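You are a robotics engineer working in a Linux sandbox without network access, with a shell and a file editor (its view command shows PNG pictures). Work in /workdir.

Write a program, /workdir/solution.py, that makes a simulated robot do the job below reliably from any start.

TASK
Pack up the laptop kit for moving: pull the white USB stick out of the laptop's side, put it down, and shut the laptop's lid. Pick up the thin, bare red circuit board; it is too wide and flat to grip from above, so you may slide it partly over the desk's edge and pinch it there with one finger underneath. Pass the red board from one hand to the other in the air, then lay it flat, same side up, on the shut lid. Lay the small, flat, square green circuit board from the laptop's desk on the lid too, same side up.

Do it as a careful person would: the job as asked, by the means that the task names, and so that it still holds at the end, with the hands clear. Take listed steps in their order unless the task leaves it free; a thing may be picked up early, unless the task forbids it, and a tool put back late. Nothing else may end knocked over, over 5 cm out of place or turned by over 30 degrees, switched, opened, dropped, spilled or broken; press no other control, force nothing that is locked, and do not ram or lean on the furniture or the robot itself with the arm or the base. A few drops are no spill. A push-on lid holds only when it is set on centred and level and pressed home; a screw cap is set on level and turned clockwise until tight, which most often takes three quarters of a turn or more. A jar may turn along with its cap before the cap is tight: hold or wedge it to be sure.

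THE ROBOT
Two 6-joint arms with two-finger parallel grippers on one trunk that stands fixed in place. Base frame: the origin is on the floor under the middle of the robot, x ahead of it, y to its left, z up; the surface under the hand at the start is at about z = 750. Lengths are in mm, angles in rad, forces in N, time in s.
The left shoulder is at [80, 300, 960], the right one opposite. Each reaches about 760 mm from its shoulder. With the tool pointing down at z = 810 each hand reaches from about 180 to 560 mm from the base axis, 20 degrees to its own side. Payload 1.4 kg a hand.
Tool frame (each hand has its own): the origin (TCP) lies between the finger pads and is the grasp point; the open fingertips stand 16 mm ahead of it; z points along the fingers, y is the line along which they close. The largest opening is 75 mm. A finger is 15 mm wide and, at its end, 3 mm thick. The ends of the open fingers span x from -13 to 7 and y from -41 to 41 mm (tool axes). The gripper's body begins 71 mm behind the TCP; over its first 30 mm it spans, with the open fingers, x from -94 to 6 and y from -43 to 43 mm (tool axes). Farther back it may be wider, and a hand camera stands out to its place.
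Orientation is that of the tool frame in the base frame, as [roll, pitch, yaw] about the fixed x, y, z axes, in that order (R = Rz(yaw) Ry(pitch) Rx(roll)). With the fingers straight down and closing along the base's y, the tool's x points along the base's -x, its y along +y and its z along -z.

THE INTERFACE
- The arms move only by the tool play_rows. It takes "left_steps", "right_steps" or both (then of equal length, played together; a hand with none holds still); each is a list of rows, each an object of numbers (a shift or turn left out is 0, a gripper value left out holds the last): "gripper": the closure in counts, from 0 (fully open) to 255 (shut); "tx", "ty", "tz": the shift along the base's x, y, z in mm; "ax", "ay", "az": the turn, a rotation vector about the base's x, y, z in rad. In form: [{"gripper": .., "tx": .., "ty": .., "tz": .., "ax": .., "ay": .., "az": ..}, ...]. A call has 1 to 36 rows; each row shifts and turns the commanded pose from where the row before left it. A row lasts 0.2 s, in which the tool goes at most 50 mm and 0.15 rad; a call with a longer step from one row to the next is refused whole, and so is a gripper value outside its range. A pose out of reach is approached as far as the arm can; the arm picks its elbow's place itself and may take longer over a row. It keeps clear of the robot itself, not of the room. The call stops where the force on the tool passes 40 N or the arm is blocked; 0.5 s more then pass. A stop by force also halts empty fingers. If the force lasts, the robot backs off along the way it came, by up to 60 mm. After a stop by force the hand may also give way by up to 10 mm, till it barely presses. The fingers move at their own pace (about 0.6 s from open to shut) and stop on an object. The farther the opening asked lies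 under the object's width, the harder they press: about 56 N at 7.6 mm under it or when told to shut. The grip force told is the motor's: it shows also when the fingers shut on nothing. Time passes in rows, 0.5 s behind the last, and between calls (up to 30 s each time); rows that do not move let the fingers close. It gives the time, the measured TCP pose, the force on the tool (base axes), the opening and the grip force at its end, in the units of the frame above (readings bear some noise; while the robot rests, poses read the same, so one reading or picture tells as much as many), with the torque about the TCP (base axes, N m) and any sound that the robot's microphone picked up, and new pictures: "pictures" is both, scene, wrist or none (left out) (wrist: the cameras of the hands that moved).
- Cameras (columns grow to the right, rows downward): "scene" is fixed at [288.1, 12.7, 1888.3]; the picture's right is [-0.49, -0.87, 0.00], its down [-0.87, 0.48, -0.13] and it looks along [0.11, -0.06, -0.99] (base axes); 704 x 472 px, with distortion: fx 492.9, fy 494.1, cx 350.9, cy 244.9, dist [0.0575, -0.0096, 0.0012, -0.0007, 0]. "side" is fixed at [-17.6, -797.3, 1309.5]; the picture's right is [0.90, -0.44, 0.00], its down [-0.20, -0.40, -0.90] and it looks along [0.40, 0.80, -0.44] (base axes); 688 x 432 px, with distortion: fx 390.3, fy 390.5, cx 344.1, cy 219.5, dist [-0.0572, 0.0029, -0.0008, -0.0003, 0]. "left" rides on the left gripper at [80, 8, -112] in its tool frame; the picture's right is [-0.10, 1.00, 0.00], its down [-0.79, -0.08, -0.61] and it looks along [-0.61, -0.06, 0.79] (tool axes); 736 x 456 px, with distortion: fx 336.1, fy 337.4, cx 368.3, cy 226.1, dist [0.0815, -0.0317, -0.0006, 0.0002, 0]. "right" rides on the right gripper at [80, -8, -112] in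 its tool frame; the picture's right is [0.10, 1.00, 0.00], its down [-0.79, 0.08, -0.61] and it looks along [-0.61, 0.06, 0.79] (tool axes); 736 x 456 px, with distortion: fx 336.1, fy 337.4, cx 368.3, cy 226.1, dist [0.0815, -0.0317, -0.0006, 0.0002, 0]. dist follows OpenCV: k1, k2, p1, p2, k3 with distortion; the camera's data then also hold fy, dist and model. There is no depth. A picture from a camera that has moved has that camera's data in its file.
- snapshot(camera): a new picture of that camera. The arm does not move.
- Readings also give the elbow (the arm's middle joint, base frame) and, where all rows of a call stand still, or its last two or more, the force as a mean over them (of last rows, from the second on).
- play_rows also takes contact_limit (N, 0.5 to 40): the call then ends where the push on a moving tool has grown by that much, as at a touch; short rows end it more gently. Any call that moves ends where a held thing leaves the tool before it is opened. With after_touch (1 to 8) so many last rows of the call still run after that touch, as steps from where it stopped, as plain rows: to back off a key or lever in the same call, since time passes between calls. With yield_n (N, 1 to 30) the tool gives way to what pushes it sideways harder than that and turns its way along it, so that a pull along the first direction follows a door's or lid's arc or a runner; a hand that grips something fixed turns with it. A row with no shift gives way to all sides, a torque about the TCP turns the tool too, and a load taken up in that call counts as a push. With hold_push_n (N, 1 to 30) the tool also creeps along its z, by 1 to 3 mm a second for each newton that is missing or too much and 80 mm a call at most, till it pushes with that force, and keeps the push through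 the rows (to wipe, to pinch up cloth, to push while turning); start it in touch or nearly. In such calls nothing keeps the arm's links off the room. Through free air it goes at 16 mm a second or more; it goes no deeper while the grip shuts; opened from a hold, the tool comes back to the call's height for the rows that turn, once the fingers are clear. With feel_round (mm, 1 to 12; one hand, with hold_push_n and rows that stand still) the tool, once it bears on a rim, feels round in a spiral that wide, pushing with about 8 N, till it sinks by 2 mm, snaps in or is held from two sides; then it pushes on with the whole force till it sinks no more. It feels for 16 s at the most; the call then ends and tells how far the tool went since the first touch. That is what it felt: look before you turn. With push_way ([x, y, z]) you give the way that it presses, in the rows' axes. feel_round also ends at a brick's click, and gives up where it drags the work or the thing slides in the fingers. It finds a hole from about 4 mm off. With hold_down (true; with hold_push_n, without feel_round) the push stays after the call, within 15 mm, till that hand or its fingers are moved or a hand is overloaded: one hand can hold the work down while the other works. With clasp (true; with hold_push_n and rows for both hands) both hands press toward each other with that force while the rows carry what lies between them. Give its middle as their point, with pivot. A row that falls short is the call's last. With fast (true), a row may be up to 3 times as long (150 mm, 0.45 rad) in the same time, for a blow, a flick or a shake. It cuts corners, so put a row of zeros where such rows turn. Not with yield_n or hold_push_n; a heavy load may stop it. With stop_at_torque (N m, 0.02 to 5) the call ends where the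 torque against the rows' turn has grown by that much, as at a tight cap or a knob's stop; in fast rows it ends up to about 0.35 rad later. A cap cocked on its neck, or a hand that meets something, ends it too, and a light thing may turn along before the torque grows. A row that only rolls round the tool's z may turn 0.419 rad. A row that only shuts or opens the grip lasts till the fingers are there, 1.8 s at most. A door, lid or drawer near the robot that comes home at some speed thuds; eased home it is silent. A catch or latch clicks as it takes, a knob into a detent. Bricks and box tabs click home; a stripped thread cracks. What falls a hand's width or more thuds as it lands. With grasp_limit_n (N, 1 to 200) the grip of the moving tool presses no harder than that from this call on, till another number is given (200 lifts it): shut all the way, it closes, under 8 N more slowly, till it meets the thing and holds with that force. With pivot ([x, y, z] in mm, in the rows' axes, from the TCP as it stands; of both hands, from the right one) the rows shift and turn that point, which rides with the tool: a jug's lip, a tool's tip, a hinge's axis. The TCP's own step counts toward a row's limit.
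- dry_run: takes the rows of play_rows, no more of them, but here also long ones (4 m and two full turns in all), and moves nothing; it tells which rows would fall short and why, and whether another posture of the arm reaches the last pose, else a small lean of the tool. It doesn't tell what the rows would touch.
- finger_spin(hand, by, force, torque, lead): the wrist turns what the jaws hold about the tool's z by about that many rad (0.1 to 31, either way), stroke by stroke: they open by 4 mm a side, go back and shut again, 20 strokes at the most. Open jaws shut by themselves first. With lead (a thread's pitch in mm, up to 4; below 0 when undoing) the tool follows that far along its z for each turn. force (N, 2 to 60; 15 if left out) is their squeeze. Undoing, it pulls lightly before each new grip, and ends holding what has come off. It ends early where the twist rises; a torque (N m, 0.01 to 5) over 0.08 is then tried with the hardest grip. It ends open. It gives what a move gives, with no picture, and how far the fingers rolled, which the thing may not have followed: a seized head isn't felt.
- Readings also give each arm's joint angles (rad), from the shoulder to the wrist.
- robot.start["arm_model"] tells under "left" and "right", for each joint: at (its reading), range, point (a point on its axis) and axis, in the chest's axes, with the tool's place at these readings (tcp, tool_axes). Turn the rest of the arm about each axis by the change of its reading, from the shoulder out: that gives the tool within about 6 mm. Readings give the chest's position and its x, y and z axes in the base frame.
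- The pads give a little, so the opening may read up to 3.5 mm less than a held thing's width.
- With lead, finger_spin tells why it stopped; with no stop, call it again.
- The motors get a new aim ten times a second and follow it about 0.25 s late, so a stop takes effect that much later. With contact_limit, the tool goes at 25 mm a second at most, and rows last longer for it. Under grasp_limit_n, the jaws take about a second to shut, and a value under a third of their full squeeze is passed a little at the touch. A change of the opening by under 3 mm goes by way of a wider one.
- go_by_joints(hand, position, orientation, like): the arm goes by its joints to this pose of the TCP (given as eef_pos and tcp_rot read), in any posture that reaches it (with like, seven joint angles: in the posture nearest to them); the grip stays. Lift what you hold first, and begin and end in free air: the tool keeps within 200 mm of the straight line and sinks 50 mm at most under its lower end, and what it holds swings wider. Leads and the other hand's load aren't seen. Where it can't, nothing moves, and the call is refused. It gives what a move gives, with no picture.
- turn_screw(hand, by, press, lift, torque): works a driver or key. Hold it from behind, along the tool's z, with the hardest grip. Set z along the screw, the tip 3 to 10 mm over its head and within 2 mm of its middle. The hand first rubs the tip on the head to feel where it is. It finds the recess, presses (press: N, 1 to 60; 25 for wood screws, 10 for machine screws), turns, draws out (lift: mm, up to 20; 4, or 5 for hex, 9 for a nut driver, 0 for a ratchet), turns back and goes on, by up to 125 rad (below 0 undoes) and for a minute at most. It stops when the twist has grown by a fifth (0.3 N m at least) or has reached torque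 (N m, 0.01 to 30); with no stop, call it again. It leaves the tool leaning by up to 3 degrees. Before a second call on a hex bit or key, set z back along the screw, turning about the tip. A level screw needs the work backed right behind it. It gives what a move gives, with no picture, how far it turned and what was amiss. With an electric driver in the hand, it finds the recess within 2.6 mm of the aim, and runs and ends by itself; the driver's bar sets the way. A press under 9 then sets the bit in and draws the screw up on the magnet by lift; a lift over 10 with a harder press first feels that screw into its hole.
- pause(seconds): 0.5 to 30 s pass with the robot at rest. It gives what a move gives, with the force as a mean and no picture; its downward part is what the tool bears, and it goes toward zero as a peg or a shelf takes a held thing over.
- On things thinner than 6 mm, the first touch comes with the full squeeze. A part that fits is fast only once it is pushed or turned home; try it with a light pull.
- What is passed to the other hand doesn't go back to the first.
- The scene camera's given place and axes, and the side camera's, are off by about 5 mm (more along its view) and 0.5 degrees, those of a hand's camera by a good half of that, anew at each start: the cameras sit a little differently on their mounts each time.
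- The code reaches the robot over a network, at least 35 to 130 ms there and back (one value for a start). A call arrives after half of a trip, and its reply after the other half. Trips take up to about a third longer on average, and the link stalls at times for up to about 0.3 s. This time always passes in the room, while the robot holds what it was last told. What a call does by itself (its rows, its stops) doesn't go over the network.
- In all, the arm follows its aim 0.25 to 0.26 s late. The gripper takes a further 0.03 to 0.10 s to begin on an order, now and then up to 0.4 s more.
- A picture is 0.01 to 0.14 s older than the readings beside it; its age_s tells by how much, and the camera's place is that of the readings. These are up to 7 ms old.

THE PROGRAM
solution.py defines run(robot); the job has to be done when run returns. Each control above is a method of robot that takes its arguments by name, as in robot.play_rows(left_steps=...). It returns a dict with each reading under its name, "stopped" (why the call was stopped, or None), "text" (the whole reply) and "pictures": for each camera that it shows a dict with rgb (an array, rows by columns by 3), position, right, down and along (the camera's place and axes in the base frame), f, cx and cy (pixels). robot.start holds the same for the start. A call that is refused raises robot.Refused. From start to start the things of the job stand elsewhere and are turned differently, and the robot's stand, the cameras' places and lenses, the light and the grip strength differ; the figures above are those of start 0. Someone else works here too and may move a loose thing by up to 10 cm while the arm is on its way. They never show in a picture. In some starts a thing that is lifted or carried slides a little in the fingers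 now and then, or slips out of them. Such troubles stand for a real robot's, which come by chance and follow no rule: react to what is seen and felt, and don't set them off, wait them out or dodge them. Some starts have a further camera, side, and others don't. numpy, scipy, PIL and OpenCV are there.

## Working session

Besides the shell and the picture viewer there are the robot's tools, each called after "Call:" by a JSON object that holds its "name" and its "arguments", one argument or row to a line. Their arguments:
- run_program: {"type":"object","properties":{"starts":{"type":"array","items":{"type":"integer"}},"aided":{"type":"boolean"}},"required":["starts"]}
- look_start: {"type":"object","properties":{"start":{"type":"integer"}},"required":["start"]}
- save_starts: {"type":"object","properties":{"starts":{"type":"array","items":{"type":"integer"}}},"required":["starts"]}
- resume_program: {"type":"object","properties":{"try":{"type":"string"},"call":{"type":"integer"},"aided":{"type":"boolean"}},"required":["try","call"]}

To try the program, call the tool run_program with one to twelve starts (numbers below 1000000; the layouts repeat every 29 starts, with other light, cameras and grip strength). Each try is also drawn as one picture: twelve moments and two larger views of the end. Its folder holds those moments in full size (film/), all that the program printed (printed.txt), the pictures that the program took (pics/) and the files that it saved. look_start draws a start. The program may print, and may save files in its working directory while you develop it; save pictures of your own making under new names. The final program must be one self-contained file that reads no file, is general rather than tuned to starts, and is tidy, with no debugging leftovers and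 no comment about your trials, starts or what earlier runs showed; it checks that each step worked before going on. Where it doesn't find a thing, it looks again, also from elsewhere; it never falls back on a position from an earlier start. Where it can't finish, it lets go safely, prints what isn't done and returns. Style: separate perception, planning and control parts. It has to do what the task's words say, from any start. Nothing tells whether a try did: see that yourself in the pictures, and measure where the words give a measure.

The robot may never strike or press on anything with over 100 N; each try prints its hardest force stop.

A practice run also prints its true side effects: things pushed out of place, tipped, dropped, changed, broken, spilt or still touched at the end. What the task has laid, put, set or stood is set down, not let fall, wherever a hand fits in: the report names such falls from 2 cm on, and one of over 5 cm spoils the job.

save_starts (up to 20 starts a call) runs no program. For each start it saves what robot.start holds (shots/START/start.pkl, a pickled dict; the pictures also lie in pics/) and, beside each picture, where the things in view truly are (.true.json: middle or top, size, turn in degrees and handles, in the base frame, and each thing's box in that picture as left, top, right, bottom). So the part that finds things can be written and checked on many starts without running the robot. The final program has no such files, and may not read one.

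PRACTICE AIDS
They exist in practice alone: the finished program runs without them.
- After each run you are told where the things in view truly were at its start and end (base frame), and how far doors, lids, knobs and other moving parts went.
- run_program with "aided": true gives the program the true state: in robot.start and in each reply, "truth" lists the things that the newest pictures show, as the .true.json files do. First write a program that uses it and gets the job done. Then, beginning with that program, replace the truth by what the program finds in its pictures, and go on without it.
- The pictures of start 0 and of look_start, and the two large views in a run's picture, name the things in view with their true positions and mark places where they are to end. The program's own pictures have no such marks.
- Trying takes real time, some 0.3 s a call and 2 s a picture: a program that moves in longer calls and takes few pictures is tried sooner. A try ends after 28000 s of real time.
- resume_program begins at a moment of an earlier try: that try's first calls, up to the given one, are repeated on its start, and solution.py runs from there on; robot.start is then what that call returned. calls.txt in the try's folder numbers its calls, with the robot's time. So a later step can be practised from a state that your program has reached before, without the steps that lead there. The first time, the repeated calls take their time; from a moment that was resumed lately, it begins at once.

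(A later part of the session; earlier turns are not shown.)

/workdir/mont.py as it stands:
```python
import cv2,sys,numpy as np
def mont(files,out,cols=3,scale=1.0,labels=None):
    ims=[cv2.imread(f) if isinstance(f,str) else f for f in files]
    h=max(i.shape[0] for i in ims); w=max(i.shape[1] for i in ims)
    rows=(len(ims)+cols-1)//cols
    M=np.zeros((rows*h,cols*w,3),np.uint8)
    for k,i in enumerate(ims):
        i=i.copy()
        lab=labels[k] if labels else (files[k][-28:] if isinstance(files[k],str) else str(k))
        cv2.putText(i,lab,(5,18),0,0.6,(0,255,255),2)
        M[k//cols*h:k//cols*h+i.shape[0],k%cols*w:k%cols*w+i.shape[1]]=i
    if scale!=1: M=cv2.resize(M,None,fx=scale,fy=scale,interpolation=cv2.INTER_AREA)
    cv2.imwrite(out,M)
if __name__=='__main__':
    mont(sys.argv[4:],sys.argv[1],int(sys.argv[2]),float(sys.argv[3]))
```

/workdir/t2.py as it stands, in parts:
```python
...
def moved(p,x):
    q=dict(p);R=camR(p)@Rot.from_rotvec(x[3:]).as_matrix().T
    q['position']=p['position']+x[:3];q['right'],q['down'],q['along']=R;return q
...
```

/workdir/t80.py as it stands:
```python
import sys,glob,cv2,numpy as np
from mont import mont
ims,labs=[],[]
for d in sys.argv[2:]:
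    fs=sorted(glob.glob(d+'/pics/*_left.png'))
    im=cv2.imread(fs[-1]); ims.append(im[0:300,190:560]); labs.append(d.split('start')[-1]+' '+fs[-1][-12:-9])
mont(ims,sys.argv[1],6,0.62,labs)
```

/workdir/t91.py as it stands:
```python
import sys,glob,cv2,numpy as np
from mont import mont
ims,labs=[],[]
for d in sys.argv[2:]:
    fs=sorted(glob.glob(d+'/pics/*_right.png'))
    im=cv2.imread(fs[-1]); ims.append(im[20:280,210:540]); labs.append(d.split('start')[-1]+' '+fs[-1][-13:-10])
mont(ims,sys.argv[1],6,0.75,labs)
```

Call:
{"name": "run_program", "arguments": {
  "starts": [2046,2047,2048,2049,2050,2051,2052,2053]
}}

```text
start 2046: the program ran to its end; ended at 315 s after 164 calls; force stops 0; side effects: none; picture: runs/039_start2046/film.png
truly, at the start (base frame, mm): white usb stick middle [436.0, 249.0, 761.0], turned 3.0 degrees; laptop lid middle [611.0, 48.0, 890.0], turned to 109.0 degrees (shut 0.0, open 109.0); bare circuit board middle [329.0, -285.0, 753.0], turned 63.0 degrees; laptop middle [444.0, 27.0, 761.0], turned 3.0 degrees; control board middle [281.0, -408.0, 755.0], turned -15.0 degrees; mouse receiver middle [398.0, 228.0, 761.0], turned 3.0 degrees; programmer lead middle [490.0, -266.0, 753.0]; phone lead middle [333.0, 391.0, 758.0]; laptop charging plug middle [521.0, 234.0, 761.0], turned 3.0 degrees; upload key middle [524.0, 201.0, 773.0], slid to -0.0 (shut 0.0, open 1.0); mouse middle [540.0, -385.0, 769.0], turned 0.0 degrees; phone lead plug middle [499.0, 475.0, 843.0], turned -28.0 degrees; phone charger middle [499.0, 475.0, 806.0], turned -28.0 degrees; phone lead connector middle [575.0, 298.0, 753.0], turned -59.0 degrees; chip programmer middle [585.0, -226.0, 756.0], turned -24.0 degrees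; plain power strip middle [542.0, 451.0, 764.0], turned -28.0 degrees
truly, at the end (base frame, mm): white usb stick middle [432.0, 289.0, 754.0], turned 3.0 degrees; laptop lid middle [445.0, 38.0, 779.0], turned to -0.0 degrees (shut 0.0, open 109.0); bare circuit board middle [392.0, 90.0, 785.0], turned 3.0 degrees; laptop middle [444.0, 27.0, 761.0], turned 3.0 degrees; control board middle [398.0, -20.0, 787.0], turned 3.0 degrees; phone lead middle [333.0, 391.0, 758.0]; mouse receiver middle [398.0, 228.0, 761.0], turned 3.0 degrees; programmer lead middle [490.0, -266.0, 753.0]; phone lead plug middle [499.0, 475.0, 843.0], turned -28.0 degrees; phone charger middle [499.0, 475.0, 806.0], turned -28.0 degrees; laptop charging plug middle [521.0, 234.0, 761.0], turned 3.0 degrees; mouse middle [540.0, -385.0, 769.0], turned 0.0 degrees; mouse wheel middle [571.0, -385.0, 773.0], turned to 0.0 degrees (shut 0.0, open 360.0); plain power strip middle [542.0, 451.0, 764.0], turned -28.0 degrees; phone lead connector middle [575.0, 298.0, 753.0], turned -59.0 degrees; chip programmer middle [585.0, -226.0, 756.0], turned -24.0 degrees
truly, parts that move: laptop lid turns from 0 (shut) to 109 (open) degrees: 109 at the start, -0 to 109.1 on the way, -0 at the end; upload key slides from 0 (shut) to 1 (open) mm: -0 at the start, -0 to -0 on the way, -0 at the end; laptop power key slides from 0 (shut) to 1 (open) mm: -0 at the start, -0 to -0 on the way, -0 at the end; mouse wheel turns from 0 (shut) to 360 (open) degrees: 0 at the start, 0 to 0 on the way, 0 at the end
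The laptop kit is packed.

start 2047: the program ran to its end; ended at 300 s after 157 calls; force stops 0; side effects: none; picture: runs/039_start2047/film.png
truly, at the start (base frame, mm): white usb stick middle [436.0, 249.0, 761.0], turned 3.0 degrees; laptop lid middle [611.0, 48.0, 890.0], turned to 109.0 degrees (shut 0.0, open 109.0); bare circuit board middle [257.0, -273.0, 753.0], turned 17.0 degrees; laptop middle [444.0, 27.0, 761.0], turned 3.0 degrees; control board middle [383.0, -256.0, 755.0], turned -110.0 degrees; mouse receiver middle [398.0, 228.0, 761.0], turned 3.0 degrees; programmer lead middle [490.0, -266.0, 753.0]; phone lead middle [333.0, 391.0, 758.0]; laptop charging plug middle [521.0, 234.0, 761.0], turned 3.0 degrees; upload key middle [524.0, 201.0, 773.0], slid to -0.0 (shut 0.0, open 1.0); mouse middle [540.0, -385.0, 769.0], turned 0.0 degrees; phone lead plug middle [499.0, 475.0, 843.0], turned -28.0 degrees; phone charger middle [499.0, 475.0, 806.0], turned -28.0 degrees; phone lead connector middle [575.0, 298.0, 753.0], turned -59.0 degrees; chip programmer middle [585.0, -226.0, 756.0], turned -24.0 degrees; plain power strip middle [542.0, 451.0, 764.0], turned -28.0 degrees
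truly, at the end (base frame, mm): white usb stick middle [436.0, 290.0, 754.0], turned 5.0 degrees; laptop lid middle [445.0, 38.0, 779.0], turned to -0.0 degrees (shut 0.0, open 109.0); bare circuit board middle [389.0, 134.0, 785.0], turned 3.0 degrees; laptop middle [444.0, 27.0, 761.0], turned 3.0 degrees; control board middle [401.0, -20.0, 787.0], turned -176.0 degrees; phone lead middle [333.0, 391.0, 758.0]; mouse receiver middle [398.0, 228.0, 761.0], turned 3.0 degrees; programmer lead middle [490.0, -266.0, 753.0]; phone charger middle [499.0, 475.0, 806.0], turned -28.0 degrees; laptop charging plug middle [521.0, 234.0, 761.0], turned 3.0 degrees; mouse middle [540.0, -385.0, 769.0], turned 0.0 degrees; plain power strip middle [542.0, 451.0, 764.0], turned -28.0 degrees; mouse wheel middle [571.0, -385.0, 773.0], turned to 0.0 degrees (shut 0.0, open 360.0); phone lead connector middle [575.0, 298.0, 753.0], turned -59.0 degrees; chip programmer middle [585.0, -226.0, 756.0], turned -24.0 degrees; laptop charging lead middle [621.0, 336.0, 770.0]
truly, parts that move: laptop lid turns from 0 (shut) to 109 (open) degrees: 109 at the start, -0 to 109.1 on the way, -0 at the end; upload key slides from 0 (shut) to 1 (open) mm: -0 at the start, -0 to -0 on the way, -0 at the end; laptop power key slides from 0 (shut) to 1 (open) mm: -0 at the start, -0 to -0 on the way, -0 at the end; mouse wheel turns from 0 (shut) to 360 (open) degrees: 0 at the start, 0 to 0 on the way, 0 at the end
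Trouble: the red board is not where it should be.
The laptop kit is packed.

start 2048: the program ran to its end; ended at 319 s after 165 calls; force stops 0; side effects: none; picture: runs/039_start2048/film.png
truly, at the start (base frame, mm): white usb stick middle [436.0, 199.0, 761.0], turned 3.0 degrees; laptop lid middle [611.0, -2.0, 890.0], turned to 109.0 degrees (shut 0.0, open 109.0); bare circuit board middle [357.0, -414.0, 753.0], turned 43.0 degrees; laptop middle [444.0, -23.0, 761.0], turned 3.0 degrees; control board middle [247.0, -391.0, 755.0], turned -25.0 degrees; phone lead middle [333.0, 341.0, 758.0]; programmer lead middle [490.0, -316.0, 753.0]; phone lead plug middle [499.0, 425.0, 843.0], turned -28.0 degrees; mouse receiver middle [398.0, 178.0, 761.0], turned 3.0 degrees; phone charger middle [499.0, 425.0, 806.0], turned -28.0 degrees; laptop charging plug middle [521.0, 184.0, 761.0], turned 3.0 degrees; plain power strip middle [542.0, 401.0, 764.0], turned -28.0 degrees; upload key middle [524.0, 151.0, 773.0], slid to -0.0 (shut 0.0, open 1.0); phone lead connector middle [575.0, 248.0, 753.0], turned -59.0 degrees; mouse middle [540.0, -435.0, 769.0], turned 0.0 degrees; chip programmer middle [585.0, -276.0, 756.0], turned -24.0 degrees
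truly, at the end (base frame, mm): white usb stick middle [430.0, 242.0, 754.0], turned 5.0 degrees; laptop lid middle [445.0, -12.0, 779.0], turned to -0.0 degrees (shut 0.0, open 109.0); bare circuit board middle [388.0, 84.0, 785.0], turned -176.0 degrees; laptop middle [444.0, -23.0, 761.0], turned 3.0 degrees; control board middle [429.0, -69.0, 787.0], turned 3.0 degrees; phone lead middle [333.0, 341.0, 758.0]; phone lead plug middle [499.0, 425.0, 843.0], turned -28.0 degrees; mouse receiver middle [398.0, 178.0, 761.0], turned 3.0 degrees; phone charger middle [499.0, 425.0, 806.0], turned -28.0 degrees; programmer lead middle [490.0, -316.0, 753.0]; plain power strip middle [542.0, 401.0, 764.0], turned -28.0 degrees; mouse middle [540.0, -435.0, 769.0], turned 0.0 degrees; laptop charging plug middle [521.0, 184.0, 761.0], turned 3.0 degrees; phone lead connector middle [575.0, 248.0, 753.0], turned -59.0 degrees; chip programmer middle [585.0, -276.0, 756.0], turned -24.0 degrees; laptop mains plug middle [619.0, 364.0, 803.0], turned -28.0 degrees
truly, parts that move: laptop lid turns from 0 (shut) to 109 (open) degrees: 109 at the start, -0 to 109.1 on the way, -0 at the end; upload key slides from 0 (shut) to 1 (open) mm: -0 at the start, -0 to -0 on the way, -0 at the end; laptop power key slides from 0 (shut) to 1 (open) mm: -0 at the start, -0 to -0 on the way, -0 at the end; mouse wheel turns from 0 (shut) to 360 (open) degrees: 0 at the start, 0 to 0 on the way, 0 at the end
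The laptop kit is packed.

start 2049: the program ran to its end; ended at 304 s after 161 calls; force stops 0; side effects: none; picture: runs/039_start2049/film.png
truly, at the start (base frame, mm): white usb stick middle [486.0, 199.0, 761.0], turned 3.0 degrees; laptop lid middle [661.0, -2.0, 890.0], turned to 109.0 degrees (shut 0.0, open 109.0); bare circuit board middle [420.0, -332.0, 753.0], turned -96.0 degrees; laptop middle [494.0, -23.0, 761.0], turned 3.0 degrees; control board middle [292.0, -410.0, 755.0], turned -43.0 degrees; phone lead middle [383.0, 341.0, 758.0]; mouse receiver middle [448.0, 178.0, 761.0], turned 3.0 degrees; programmer lead middle [540.0, -316.0, 753.0]; phone lead plug middle [549.0, 425.0, 843.0], turned -28.0 degrees; phone charger middle [549.0, 425.0, 806.0], turned -28.0 degrees; laptop charging plug middle [571.0, 184.0, 761.0], turned 3.0 degrees; plain power strip middle [592.0, 401.0, 764.0], turned -28.0 degrees; upload key middle [574.0, 151.0, 773.0], slid to -0.0 (shut 0.0, open 1.0); laptop power key middle [593.0, -164.0, 773.0], slid to -0.0 (shut 0.0, open 1.0); mouse middle [590.0, -435.0, 769.0], turned 0.0 degrees; chip programmer middle [635.0, -276.0, 756.0], turned -24.0 degrees
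truly, at the end (base frame, mm): white usb stick middle [482.0, 239.0, 754.0], turned 4.0 degrees; laptop lid middle [495.0, -12.0, 779.0], turned to -0.0 degrees (shut 0.0, open 109.0); bare circuit board middle [438.0, 87.0, 785.0], turned -132.0 degrees; laptop middle [494.0, -23.0, 761.0], turned 3.0 degrees; control board middle [452.0, -69.0, 787.0], turned 3.0 degrees; phone lead middle [383.0, 341.0, 758.0]; mouse receiver middle [448.0, 178.0, 761.0], turned 3.0 degrees; phone lead plug middle [549.0, 425.0, 843.0], turned -28.0 degrees; phone charger middle [549.0, 425.0, 806.0], turned -28.0 degrees; programmer lead middle [540.0, -316.0, 753.0]; plain power strip middle [592.0, 401.0, 764.0], turned -28.0 degrees; laptop charging plug middle [571.0, 184.0, 761.0], turned 3.0 degrees; mouse middle [590.0, -435.0, 769.0], turned 0.0 degrees; current sensor middle [255.0, 611.0, 754.0], turned 25.0 degrees; laptop power key middle [593.0, -164.0, 773.0], slid to -0.0 (shut 0.0, open 1.0); red load wire middle [293.0, 645.0, 785.0]
truly, parts that move: laptop lid turns from 0 (shut) to 109 (open) degrees: 109 at the start, -0 to 109.1 on the way, -0 at the end; upload key slides from 0 (shut) to 1 (open) mm: -0 at the start, -0 to -0 on the way, -0 at the end; laptop power key slides from 0 (shut) to 1 (open) mm: -0 at the start, -0 to -0 on the way, -0 at the end
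The laptop kit is packed.

start 2050: the program ran to its end; ended at 322 s after 177 calls; force stops 0; side effects: none; picture: runs/039_start2050/film.png
truly, at the start (base frame, mm): white usb stick middle [486.0, 249.0, 761.0], turned 3.0 degrees; laptop lid middle [661.0, 48.0, 890.0], turned to 109.0 degrees (shut 0.0, open 109.0); bare circuit board middle [343.0, -247.0, 753.0], turned 63.0 degrees; laptop middle [494.0, 27.0, 761.0], turned 3.0 degrees; control board middle [347.0, -382.0, 755.0], turned -134.0 degrees; mouse receiver middle [448.0, 228.0, 761.0], turned 3.0 degrees; phone lead middle [383.0, 391.0, 758.0]; programmer lead middle [540.0, -266.0, 753.0]; laptop charging plug middle [571.0, 234.0, 761.0], turned 3.0 degrees; upload key middle [574.0, 201.0, 773.0], slid to -0.0 (shut 0.0, open 1.0); mouse middle [590.0, -385.0, 769.0], turned 0.0 degrees; phone charger middle [549.0, 475.0, 806.0], turned -28.0 degrees; phone lead connector middle [625.0, 298.0, 753.0], turned -59.0 degrees; plain power strip middle [592.0, 451.0, 764.0], turned -28.0 degrees; chip programmer middle [635.0, -226.0, 756.0], turned -24.0 degrees; laptop power key middle [593.0, -114.0, 773.0], slid to -0.0 (shut 0.0, open 1.0)
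truly, at the end (base frame, mm): white usb stick middle [484.0, 289.0, 754.0], turned 5.0 degrees; laptop lid middle [495.0, 38.0, 779.0], turned to -0.0 degrees (shut 0.0, open 109.0); bare circuit board middle [443.0, 89.0, 785.0], turned 3.0 degrees; laptop middle [494.0, 27.0, 761.0], turned 3.0 degrees; control board middle [451.0, -23.0, 787.0], turned 138.0 degrees; phone lead middle [383.0, 391.0, 758.0]; mouse receiver middle [448.0, 228.0, 761.0], turned 3.0 degrees; programmer lead middle [540.0, -266.0, 753.0]; laptop charging plug middle [571.0, 234.0, 761.0], turned 3.0 degrees; mouse middle [590.0, -385.0, 769.0], turned 0.0 degrees; plain power strip middle [592.0, 451.0, 764.0], turned -28.0 degrees; phone lead connector middle [625.0, 298.0, 753.0], turned -59.0 degrees; chip programmer middle [635.0, -226.0, 756.0], turned -24.0 degrees; laptop mains plug middle [669.0, 414.0, 803.0], turned -28.0 degrees; laptop charging lead middle [671.0, 336.0, 770.0]; red load wire middle [293.0, 695.0, 785.0]
truly, parts that move: laptop lid turns from 0 (shut) to 109 (open) degrees: 109 at the start, -0 to 109.1 on the way, -0 at the end; upload key slides from 0 (shut) to 1 (open) mm: -0 at the start, -0 to -0 on the way, -0 at the end; laptop power key slides from 0 (shut) to 1 (open) mm: -0 at the start, -0 to -0 on the way, -0 at the end; mouse wheel turns from 0 (shut) to 360 (open) degrees: 0 at the start, 0 to 0 on the way, 0 at the end
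Trouble: the green board is not where it should be.
The laptop kit is packed.

start 2051: the program ran to its end; ended at 310 s after 159 calls; force stops 0; side effects: none; picture: runs/039_start2051/film.png
truly, at the start (base frame, mm): white usb stick middle [436.0, 299.0, 761.0], turned 3.0 degrees; laptop lid middle [611.0, 98.0, 890.0], turned to 109.0 degrees (shut 0.0, open 109.0); bare circuit board middle [251.0, -227.0, 753.0], turned -89.0 degrees; laptop middle [444.0, 77.0, 761.0], turned 3.0 degrees; control board middle [346.0, -309.0, 755.0], turned -14.0 degrees; mouse receiver middle [398.0, 278.0, 761.0], turned 3.0 degrees; laptop charging plug middle [521.0, 284.0, 761.0], turned 3.0 degrees; upload key middle [524.0, 251.0, 773.0], slid to -0.0 (shut 0.0, open 1.0); programmer lead middle [490.0, -216.0, 753.0]; mouse middle [540.0, -335.0, 769.0], turned 0.0 degrees; phone lead middle [333.0, 441.0, 758.0]; mouse wheel middle [571.0, -335.0, 773.0], turned to 0.0 degrees (shut 0.0, open 360.0); phone lead connector middle [575.0, 348.0, 753.0], turned -59.0 degrees; phone lead plug middle [499.0, 525.0, 843.0], turned -28.0 degrees; phone charger middle [499.0, 525.0, 806.0], turned -28.0 degrees; chip programmer middle [585.0, -176.0, 756.0], turned -24.0 degrees
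truly, at the end (base frame, mm): white usb stick middle [433.0, 339.0, 754.0], turned 3.0 degrees; laptop lid middle [445.0, 88.0, 779.0], turned to -0.0 degrees (shut 0.0, open 109.0); bare circuit board middle [424.0, 140.0, 785.0], turned 3.0 degrees; laptop middle [444.0, 77.0, 761.0], turned 3.0 degrees; control board middle [399.0, -17.0, 787.0], turned -177.0 degrees; mouse receiver middle [398.0, 278.0, 761.0], turned 3.0 degrees; phone lead middle [333.0, 441.0, 758.0]; laptop charging plug middle [521.0, 284.0, 761.0], turned 3.0 degrees; programmer lead middle [490.0, -216.0, 753.0]; mouse middle [540.0, -335.0, 769.0], turned 0.0 degrees; phone charger middle [499.0, 525.0, 806.0], turned -28.0 degrees; phone lead connector middle [575.0, 348.0, 753.0], turned -59.0 degrees; plain power strip middle [542.0, 501.0, 764.0], turned -28.0 degrees; laptop charging lead middle [621.0, 386.0, 770.0]; chip programmer middle [585.0, -176.0, 756.0], turned -24.0 degrees; laptop mains plug middle [619.0, 464.0, 803.0], turned -28.0 degrees
truly, parts that move: laptop lid turns from 0 (shut) to 109 (open) degrees: 109 at the start, -0 to 109.1 on the way, -0 at the end; upload key slides from 0 (shut) to 1 (open) mm: -0 at the start, -0 to -0 on the way, -0 at the end; mouse wheel turns from 0 (shut) to 360 (open) degrees: 0 at the start, 0 to 0 on the way, 0 at the end; laptop power key slides from 0 (shut) to 1 (open) mm: -0 at the start, -0 to -0 on the way, -0 at the end
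The laptop kit is packed.

start 2052: the program ran to its end; ended at 321 s after 174 calls; force stops 0; side effects: none; picture: runs/039_start2052/film.png
truly, at the start (base frame, mm): white usb stick middle [486.0, 249.0, 761.0], turned 3.0 degrees; laptop lid middle [661.0, 48.0, 890.0], turned to 109.0 degrees (shut 0.0, open 109.0); bare circuit board middle [303.0, -272.0, 753.0], turned -5.0 degrees; laptop middle [494.0, 27.0, 761.0], turned 3.0 degrees; control board middle [290.0, -377.0, 755.0], turned -16.0 degrees; mouse receiver middle [448.0, 228.0, 761.0], turned 3.0 degrees; phone lead middle [383.0, 391.0, 758.0]; programmer lead middle [540.0, -266.0, 753.0]; laptop charging plug middle [571.0, 234.0, 761.0], turned 3.0 degrees; upload key middle [574.0, 201.0, 773.0], slid to -0.0 (shut 0.0, open 1.0); phone lead plug middle [549.0, 475.0, 843.0], turned -28.0 degrees; mouse middle [590.0, -385.0, 769.0], turned 0.0 degrees; phone charger middle [549.0, 475.0, 806.0], turned -28.0 degrees; phone lead connector middle [625.0, 298.0, 753.0], turned -59.0 degrees; mouse wheel middle [621.0, -385.0, 773.0], turned to 0.0 degrees (shut 0.0, open 360.0); plain power strip middle [592.0, 451.0, 764.0], turned -28.0 degrees
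truly, at the end (base frame, mm): white usb stick middle [484.0, 289.0, 754.0], turned 4.0 degrees; laptop lid middle [495.0, 38.0, 779.0], turned to -0.0 degrees (shut 0.0, open 109.0); bare circuit board middle [470.0, 92.0, 785.0], turned 3.0 degrees; laptop middle [494.0, 27.0, 761.0], turned 3.0 degrees; control board middle [453.0, -68.0, 787.0], turned 3.0 degrees; phone lead middle [383.0, 391.0, 758.0]; mouse receiver middle [448.0, 228.0, 761.0], turned 3.0 degrees; programmer lead middle [540.0, -266.0, 753.0]; phone lead plug middle [549.0, 475.0, 843.0], turned -28.0 degrees; phone charger middle [549.0, 475.0, 806.0], turned -28.0 degrees; laptop charging plug middle [571.0, 234.0, 761.0], turned 3.0 degrees; mouse middle [590.0, -385.0, 769.0], turned 0.0 degrees; plain power strip middle [592.0, 451.0, 764.0], turned -28.0 degrees; phone lead connector middle [625.0, 298.0, 753.0], turned -59.0 degrees; chip programmer middle [635.0, -226.0, 756.0], turned -24.0 degrees; current sensor middle [255.0, 661.0, 754.0], turned 25.0 degrees
truly, parts that move: laptop lid turns from 0 (shut) to 109 (open) degrees: 109 at the start, -0 to 109.1 on the way, -0 at the end; upload key slides from 0 (shut) to 1 (open) mm: -0 at the start, -0 to -0 on the way, -0 at the end; mouse wheel turns from 0 (shut) to 360 (open) degrees: 0 at the start, 0 to 0 on the way, 0 at the end; laptop power key slides from 0 (shut) to 1 (open) mm: -0 at the start, -0 to -0 on the way, -0 at the end
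The laptop kit is packed.

start 2053: the program ran to its end; ended at 337 s after 170 calls; force stops 0; side effects: none; picture: runs/039_start2053/film.png
truly, at the start (base frame, mm): white usb stick middle [436.0, 249.0, 761.0], turned 3.0 degrees; laptop lid middle [611.0, 48.0, 890.0], turned to 109.0 degrees (shut 0.0, open 109.0); bare circuit board middle [348.0, -338.0, 753.0], turned 90.0 degrees; laptop middle [444.0, 27.0, 761.0], turned 3.0 degrees; control board middle [255.0, -290.0, 755.0], turned 92.0 degrees; mouse receiver middle [398.0, 228.0, 761.0], turned 3.0 degrees; programmer lead middle [490.0, -266.0, 753.0]; phone lead middle [333.0, 391.0, 758.0]; laptop charging plug middle [521.0, 234.0, 761.0], turned 3.0 degrees; upload key middle [524.0, 201.0, 773.0], slid to -0.0 (shut 0.0, open 1.0); mouse middle [540.0, -385.0, 769.0], turned 0.0 degrees; phone lead plug middle [499.0, 475.0, 843.0], turned -28.0 degrees; phone charger middle [499.0, 475.0, 806.0], turned -28.0 degrees; phone lead connector middle [575.0, 298.0, 753.0], turned -59.0 degrees; chip programmer middle [585.0, -226.0, 756.0], turned -24.0 degrees; plain power strip middle [542.0, 451.0, 764.0], turned -28.0 degrees
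truly, at the end (base frame, mm): white usb stick middle [435.0, 290.0, 754.0], turned 4.0 degrees; laptop lid middle [445.0, 38.0, 779.0], turned to -0.0 degrees (shut 0.0, open 109.0); bare circuit board middle [394.0, 91.0, 785.0], turned 4.0 degrees; laptop middle [444.0, 27.0, 761.0], turned 3.0 degrees; control board middle [430.0, -20.0, 787.0], turned -177.0 degrees; phone lead middle [333.0, 391.0, 758.0]; mouse receiver middle [398.0, 228.0, 761.0], turned 3.0 degrees; programmer lead middle [490.0, -266.0, 753.0]; phone lead plug middle [499.0, 475.0, 843.0], turned -28.0 degrees; phone charger middle [499.0, 475.0, 806.0], turned -28.0 degrees; laptop charging plug middle [521.0, 234.0, 761.0], turned 3.0 degrees; mouse middle [540.0, -385.0, 769.0], turned 0.0 degrees; mouse wheel middle [571.0, -385.0, 773.0], turned to 0.0 degrees (shut 0.0, open 360.0); plain power strip middle [542.0, 451.0, 764.0], turned -28.0 degrees; phone lead connector middle [575.0, 298.0, 753.0], turned -59.0 degrees; chip programmer middle [585.0, -226.0, 756.0], turned -24.0 degrees
truly, parts that move: laptop lid turns from 0 (shut) to 109 (open) degrees: 109 at the start, -0 to 109.1 on the way, -0 at the end; upload key slides from 0 (shut) to 1 (open) mm: -0 at the start, -0 to -0 on the way, -0 at the end; laptop power key slides from 0 (shut) to 1 (open) mm: -0 at the start, -0 to -0 on the way, -0 at the end; mouse wheel turns from 0 (shut) to 360 (open) degrees: 0 at the start, 0 to 0 on the way, 0 at the end
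The laptop kit is packed.
```

```bash
cd /workdir && python3 t80.py v/ends.png runs/038_start* runs/039_start* && python3 t91.py v/ends_green.png runs/038_start* runs/039_start* && grep -c Trouble runs/03[789]_start*/printed.txt | grep -v ':0' ; grep -h . runs/03[789]_start*/printed.txt | sort | uniq -c; for s in 038_start2038 038_start2039 038_start2041 039_start2047 039_start2050; do echo $s $(ls runs/$s/pics/*_right.png | sed 's/.*pics\///; s/_right.png//' | tr '\n' ' '); done
```

```text
runs/037_start2027/printed.txt:1
runs/037_start2028/printed.txt:1
runs/037_start2031/printed.txt:1
runs/037_start2032/printed.txt:1
runs/037_start2033/printed.txt:1
runs/037_start2034/printed.txt:1
runs/038_start2038/printed.txt:1
runs/038_start2039/printed.txt:1
runs/038_start2041/printed.txt:1
runs/039_start2047/printed.txt:1
runs/039_start2050/printed.txt:1
     29 The laptop kit is packed.
      1 Trouble: the green board has moved.
      7 Trouble: the green board is not where it should be.
      3 Trouble: the red board is not where it should be.
038_start2038 000 028 031 033 036 039 041 045 088 090 093 096 103 106 108 112 125 129 152 189 192 194 197 216
038_start2039 000 028 031 033 036 039 041 045 087 089 092 094 096 100 107 109 111 115 129 133 147 184 186 188 191 204
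038_start2041 000 028 031 033 036 039 042 045 085 087 090 093 100 103 105 109 128 170 172 174 177 191
039_start2047 000 028 031 033 036 039 042 045 084 086 089 092 099 102 104 106 110 128 163 166 168 171 187
039_start2050 000 028 031 033 036 039 042 045 089 091 094 097 112 116 135 175 177 179 182 189 191 193 196 208
```

View /workdir/v/ends.png

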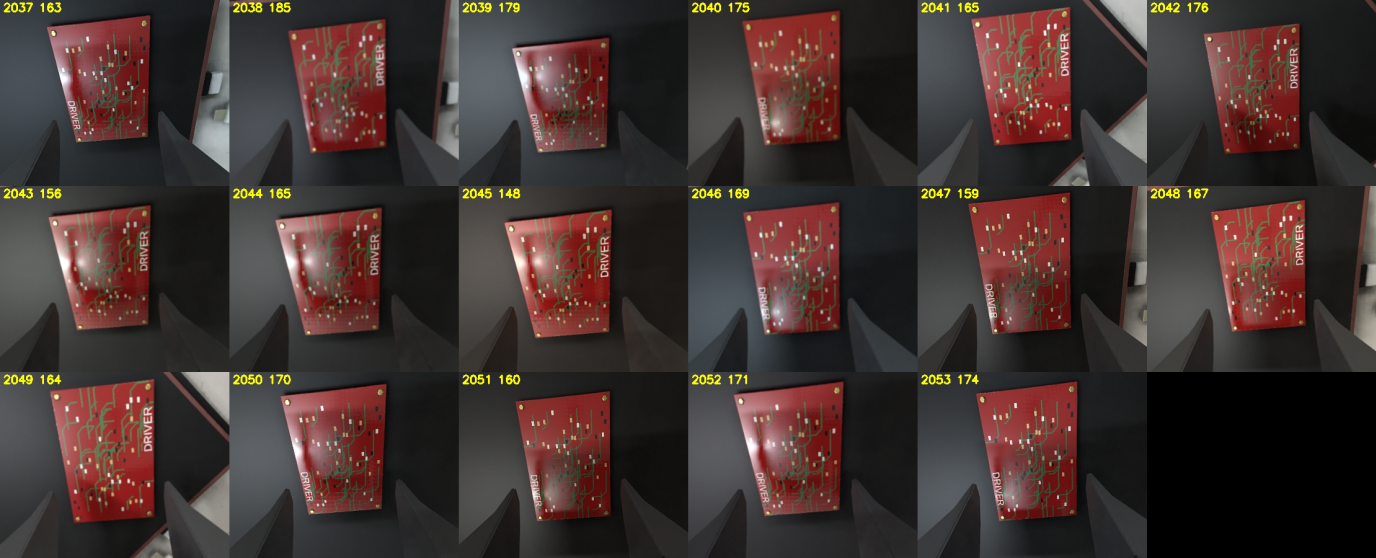

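View /workdir/v/ends_green.png

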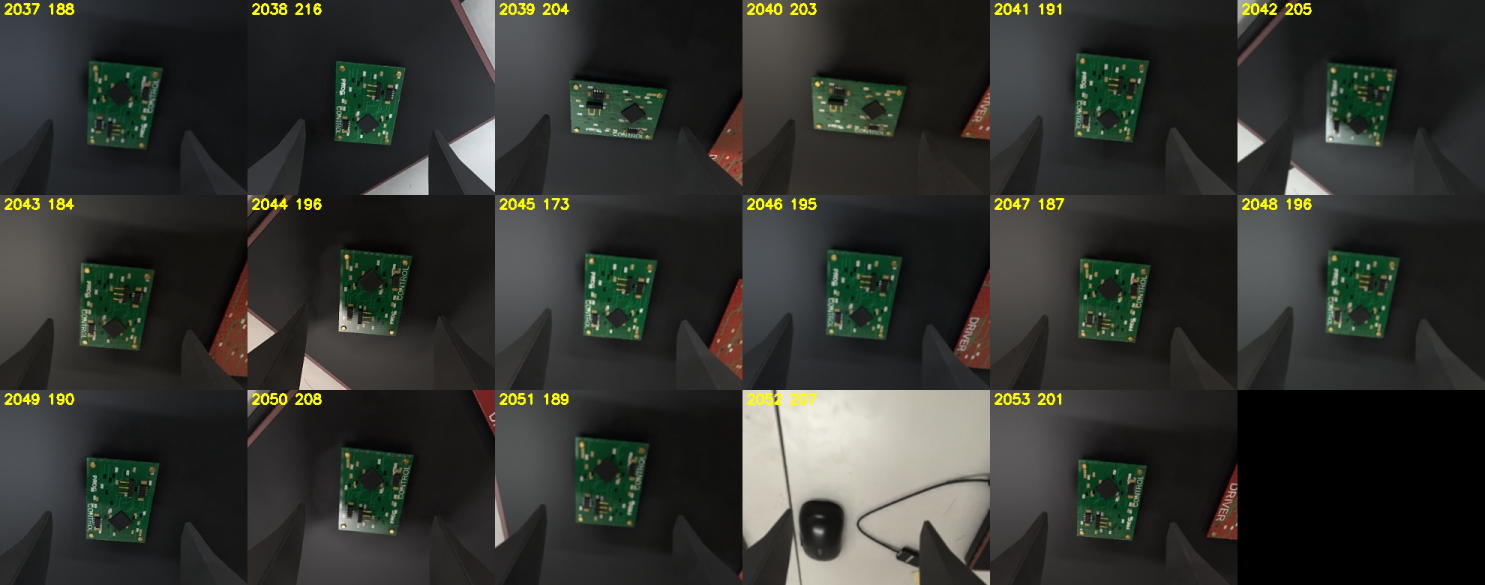

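View /workdir/runs/039_start2053/film.png

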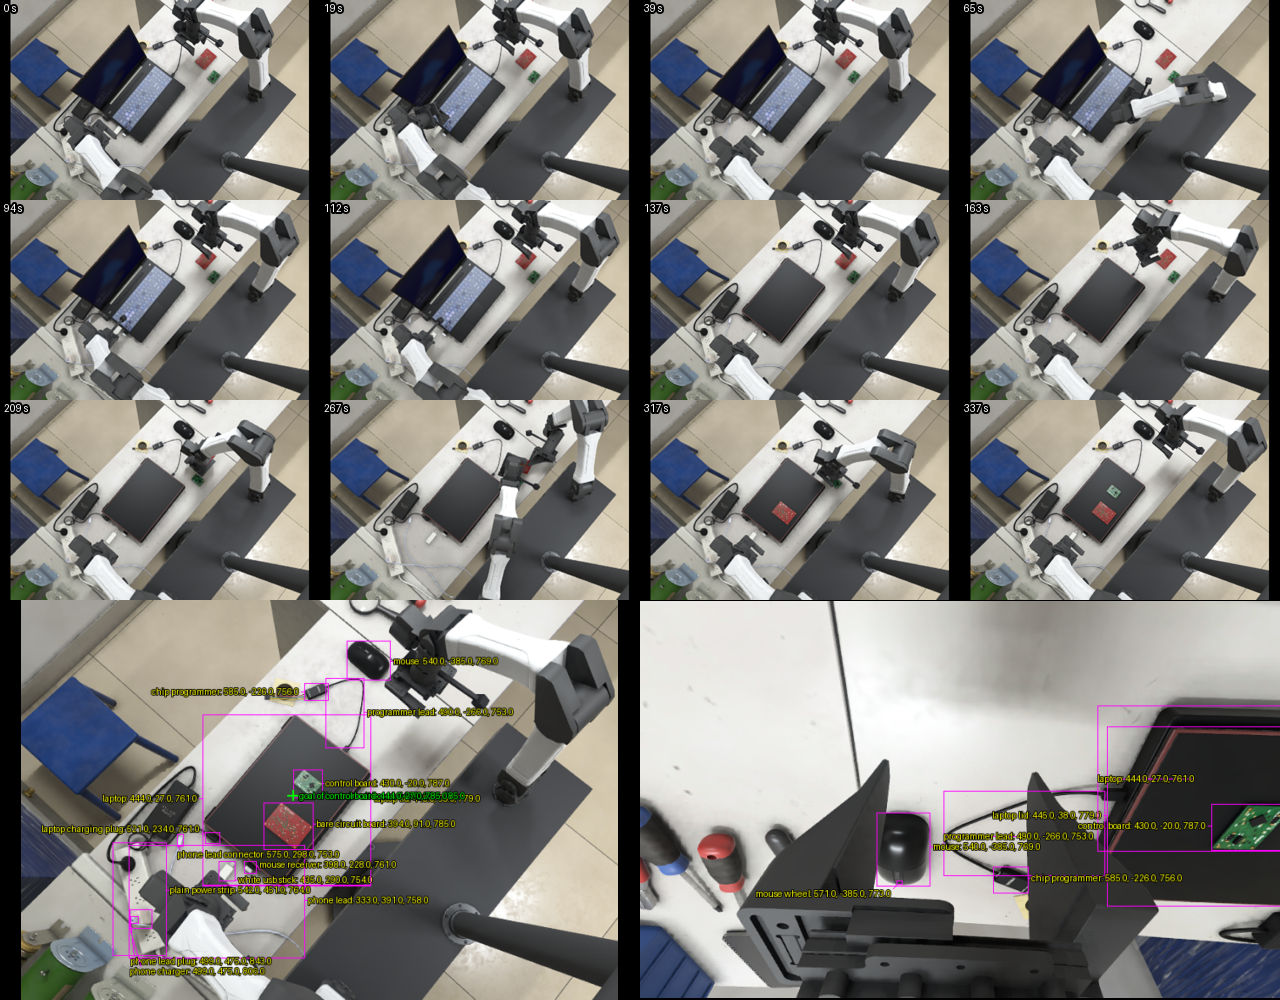

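```bash
cd /workdir && ls runs/039_start2052/pics/*.png | tail -9 && python3 - <<'E'
from mont import mont
import glob
P={'038_start2038':(90,106),'038_start2039':(89,109),'038_start2041':(87,103),'039_start2047':(86,102),'039_start2050':(177,191)}
fs=[f'runs/{s}/pics/{k:03d}_right.png' for s,p in P.items() for k in p]
mont(fs,'v/moved.png',4,0.5,[f'{s[-4:]} {w}' for s in P for w in ('before','after')])
fs=sorted(glob.glob('runs/039_start2052/pics/*.png'))[-6:]
mont(fs,'v/e2052.png',3,0.65,[f.split('/')[-1] for f in fs])
E
```

```text
runs/039_start2052/pics/178_right.png
runs/039_start2052/pics/180_right.png
runs/039_start2052/pics/183_right.png
runs/039_start2052/pics/197_right.png
runs/039_start2052/pics/199_scene.png
runs/039_start2052/pics/200_scene.png
runs/039_start2052/pics/203_right.png
runs/039_start2052/pics/205_right.png
runs/039_start2052/pics/207_right.png
```

View /workdir/v/e2052.png

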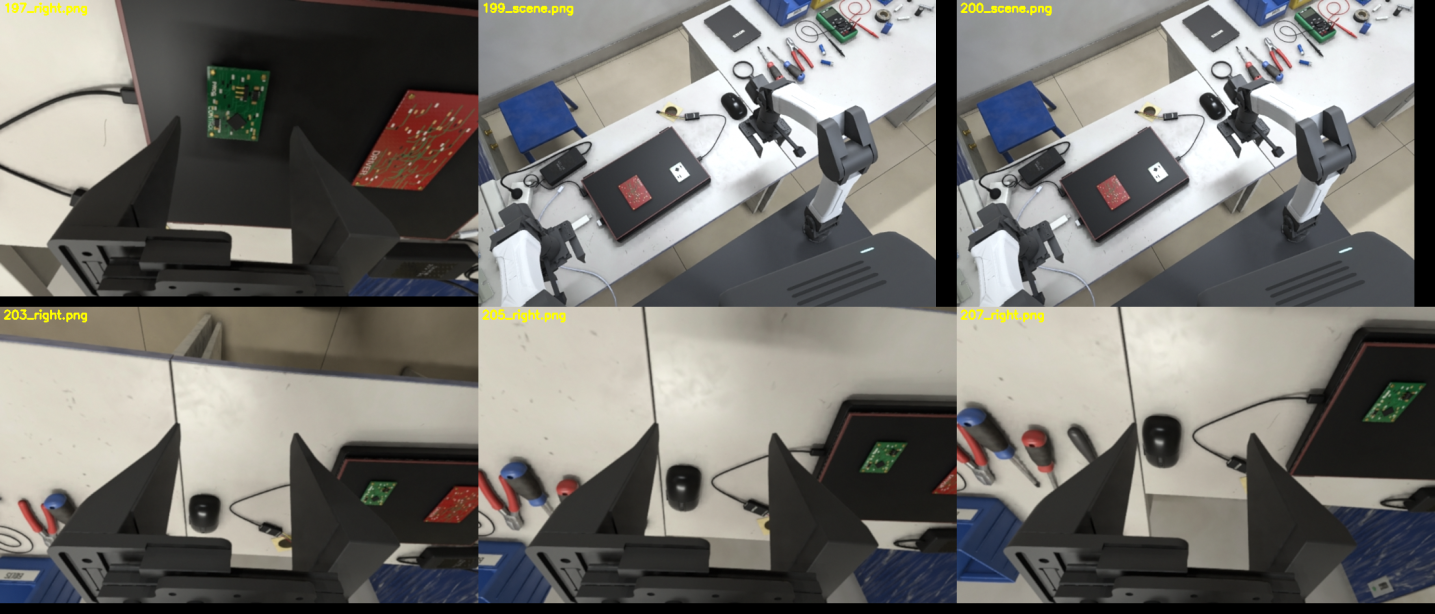

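View /workdir/v/moved.png

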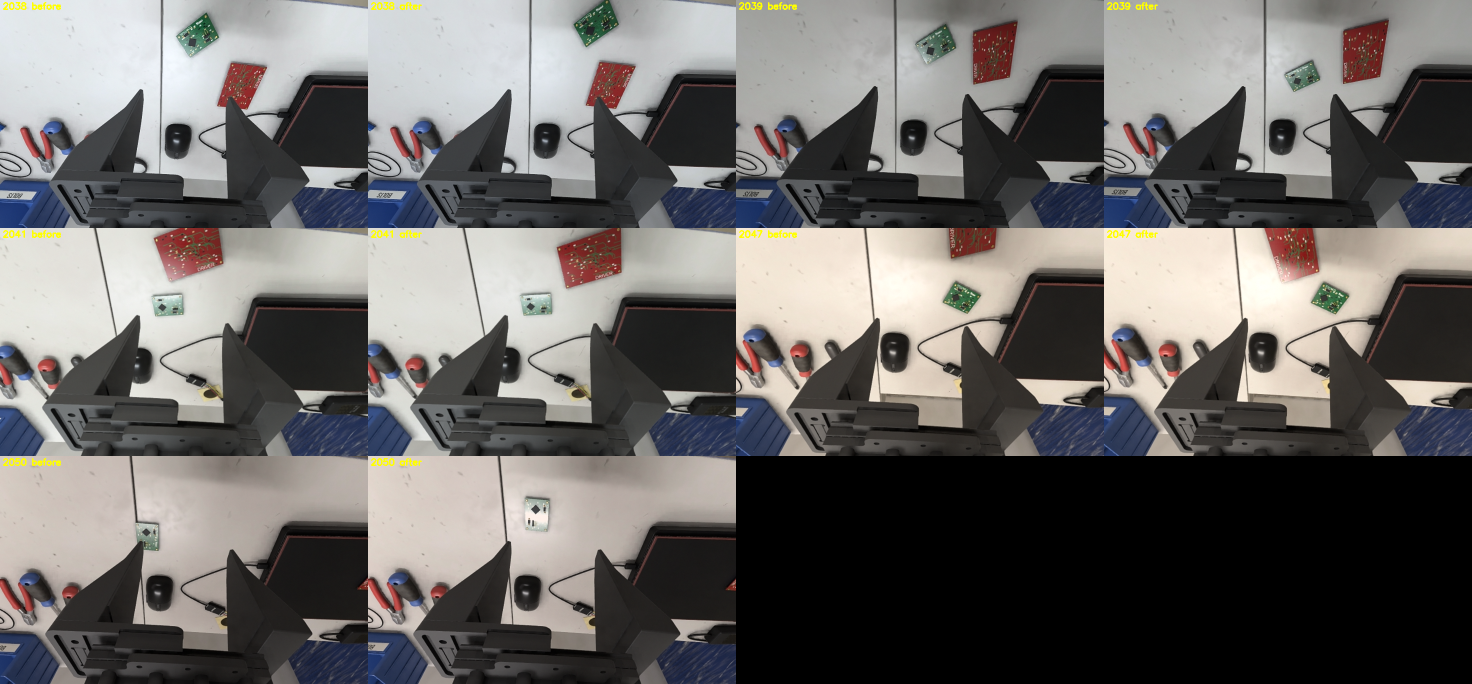

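```bash
cd /workdir && md5sum solution.py good_v4.py runs/037_start2025/solution.py runs/039_start2053/solution.py && tail -5 solution.py && grep -nE "^(import|from) " solution.py
```

```text
3c059fd7531550c5186b923534cf7ac3  solution.py
3c059fd7531550c5186b923534cf7ac3  good_v4.py
3c059fd7531550c5186b923534cf7ac3  runs/037_start2025/solution.py
3c059fd7531550c5186b923534cf7ac3  runs/039_start2053/solution.py
        if not job.attempt(step, colour):
            print("Not done: " + "; ".join(name for name, _, _ in steps[done:]) + ".")
            return
    turned = [f"lay the {colour} board same side up" for colour in BOARD_SIZES if job.lookout.turned_over(colour)]
    print("Not done: " + "; ".join(turned) + "." if turned else "The laptop kit is packed.")
6:import copy
7:import itertools
9:import cv2
10:import numpy as np
11:from scipy.optimize import least_squares
12:from scipy.spatial.distance import cdist
13:from scipy.spatial.transform import Rotation
```

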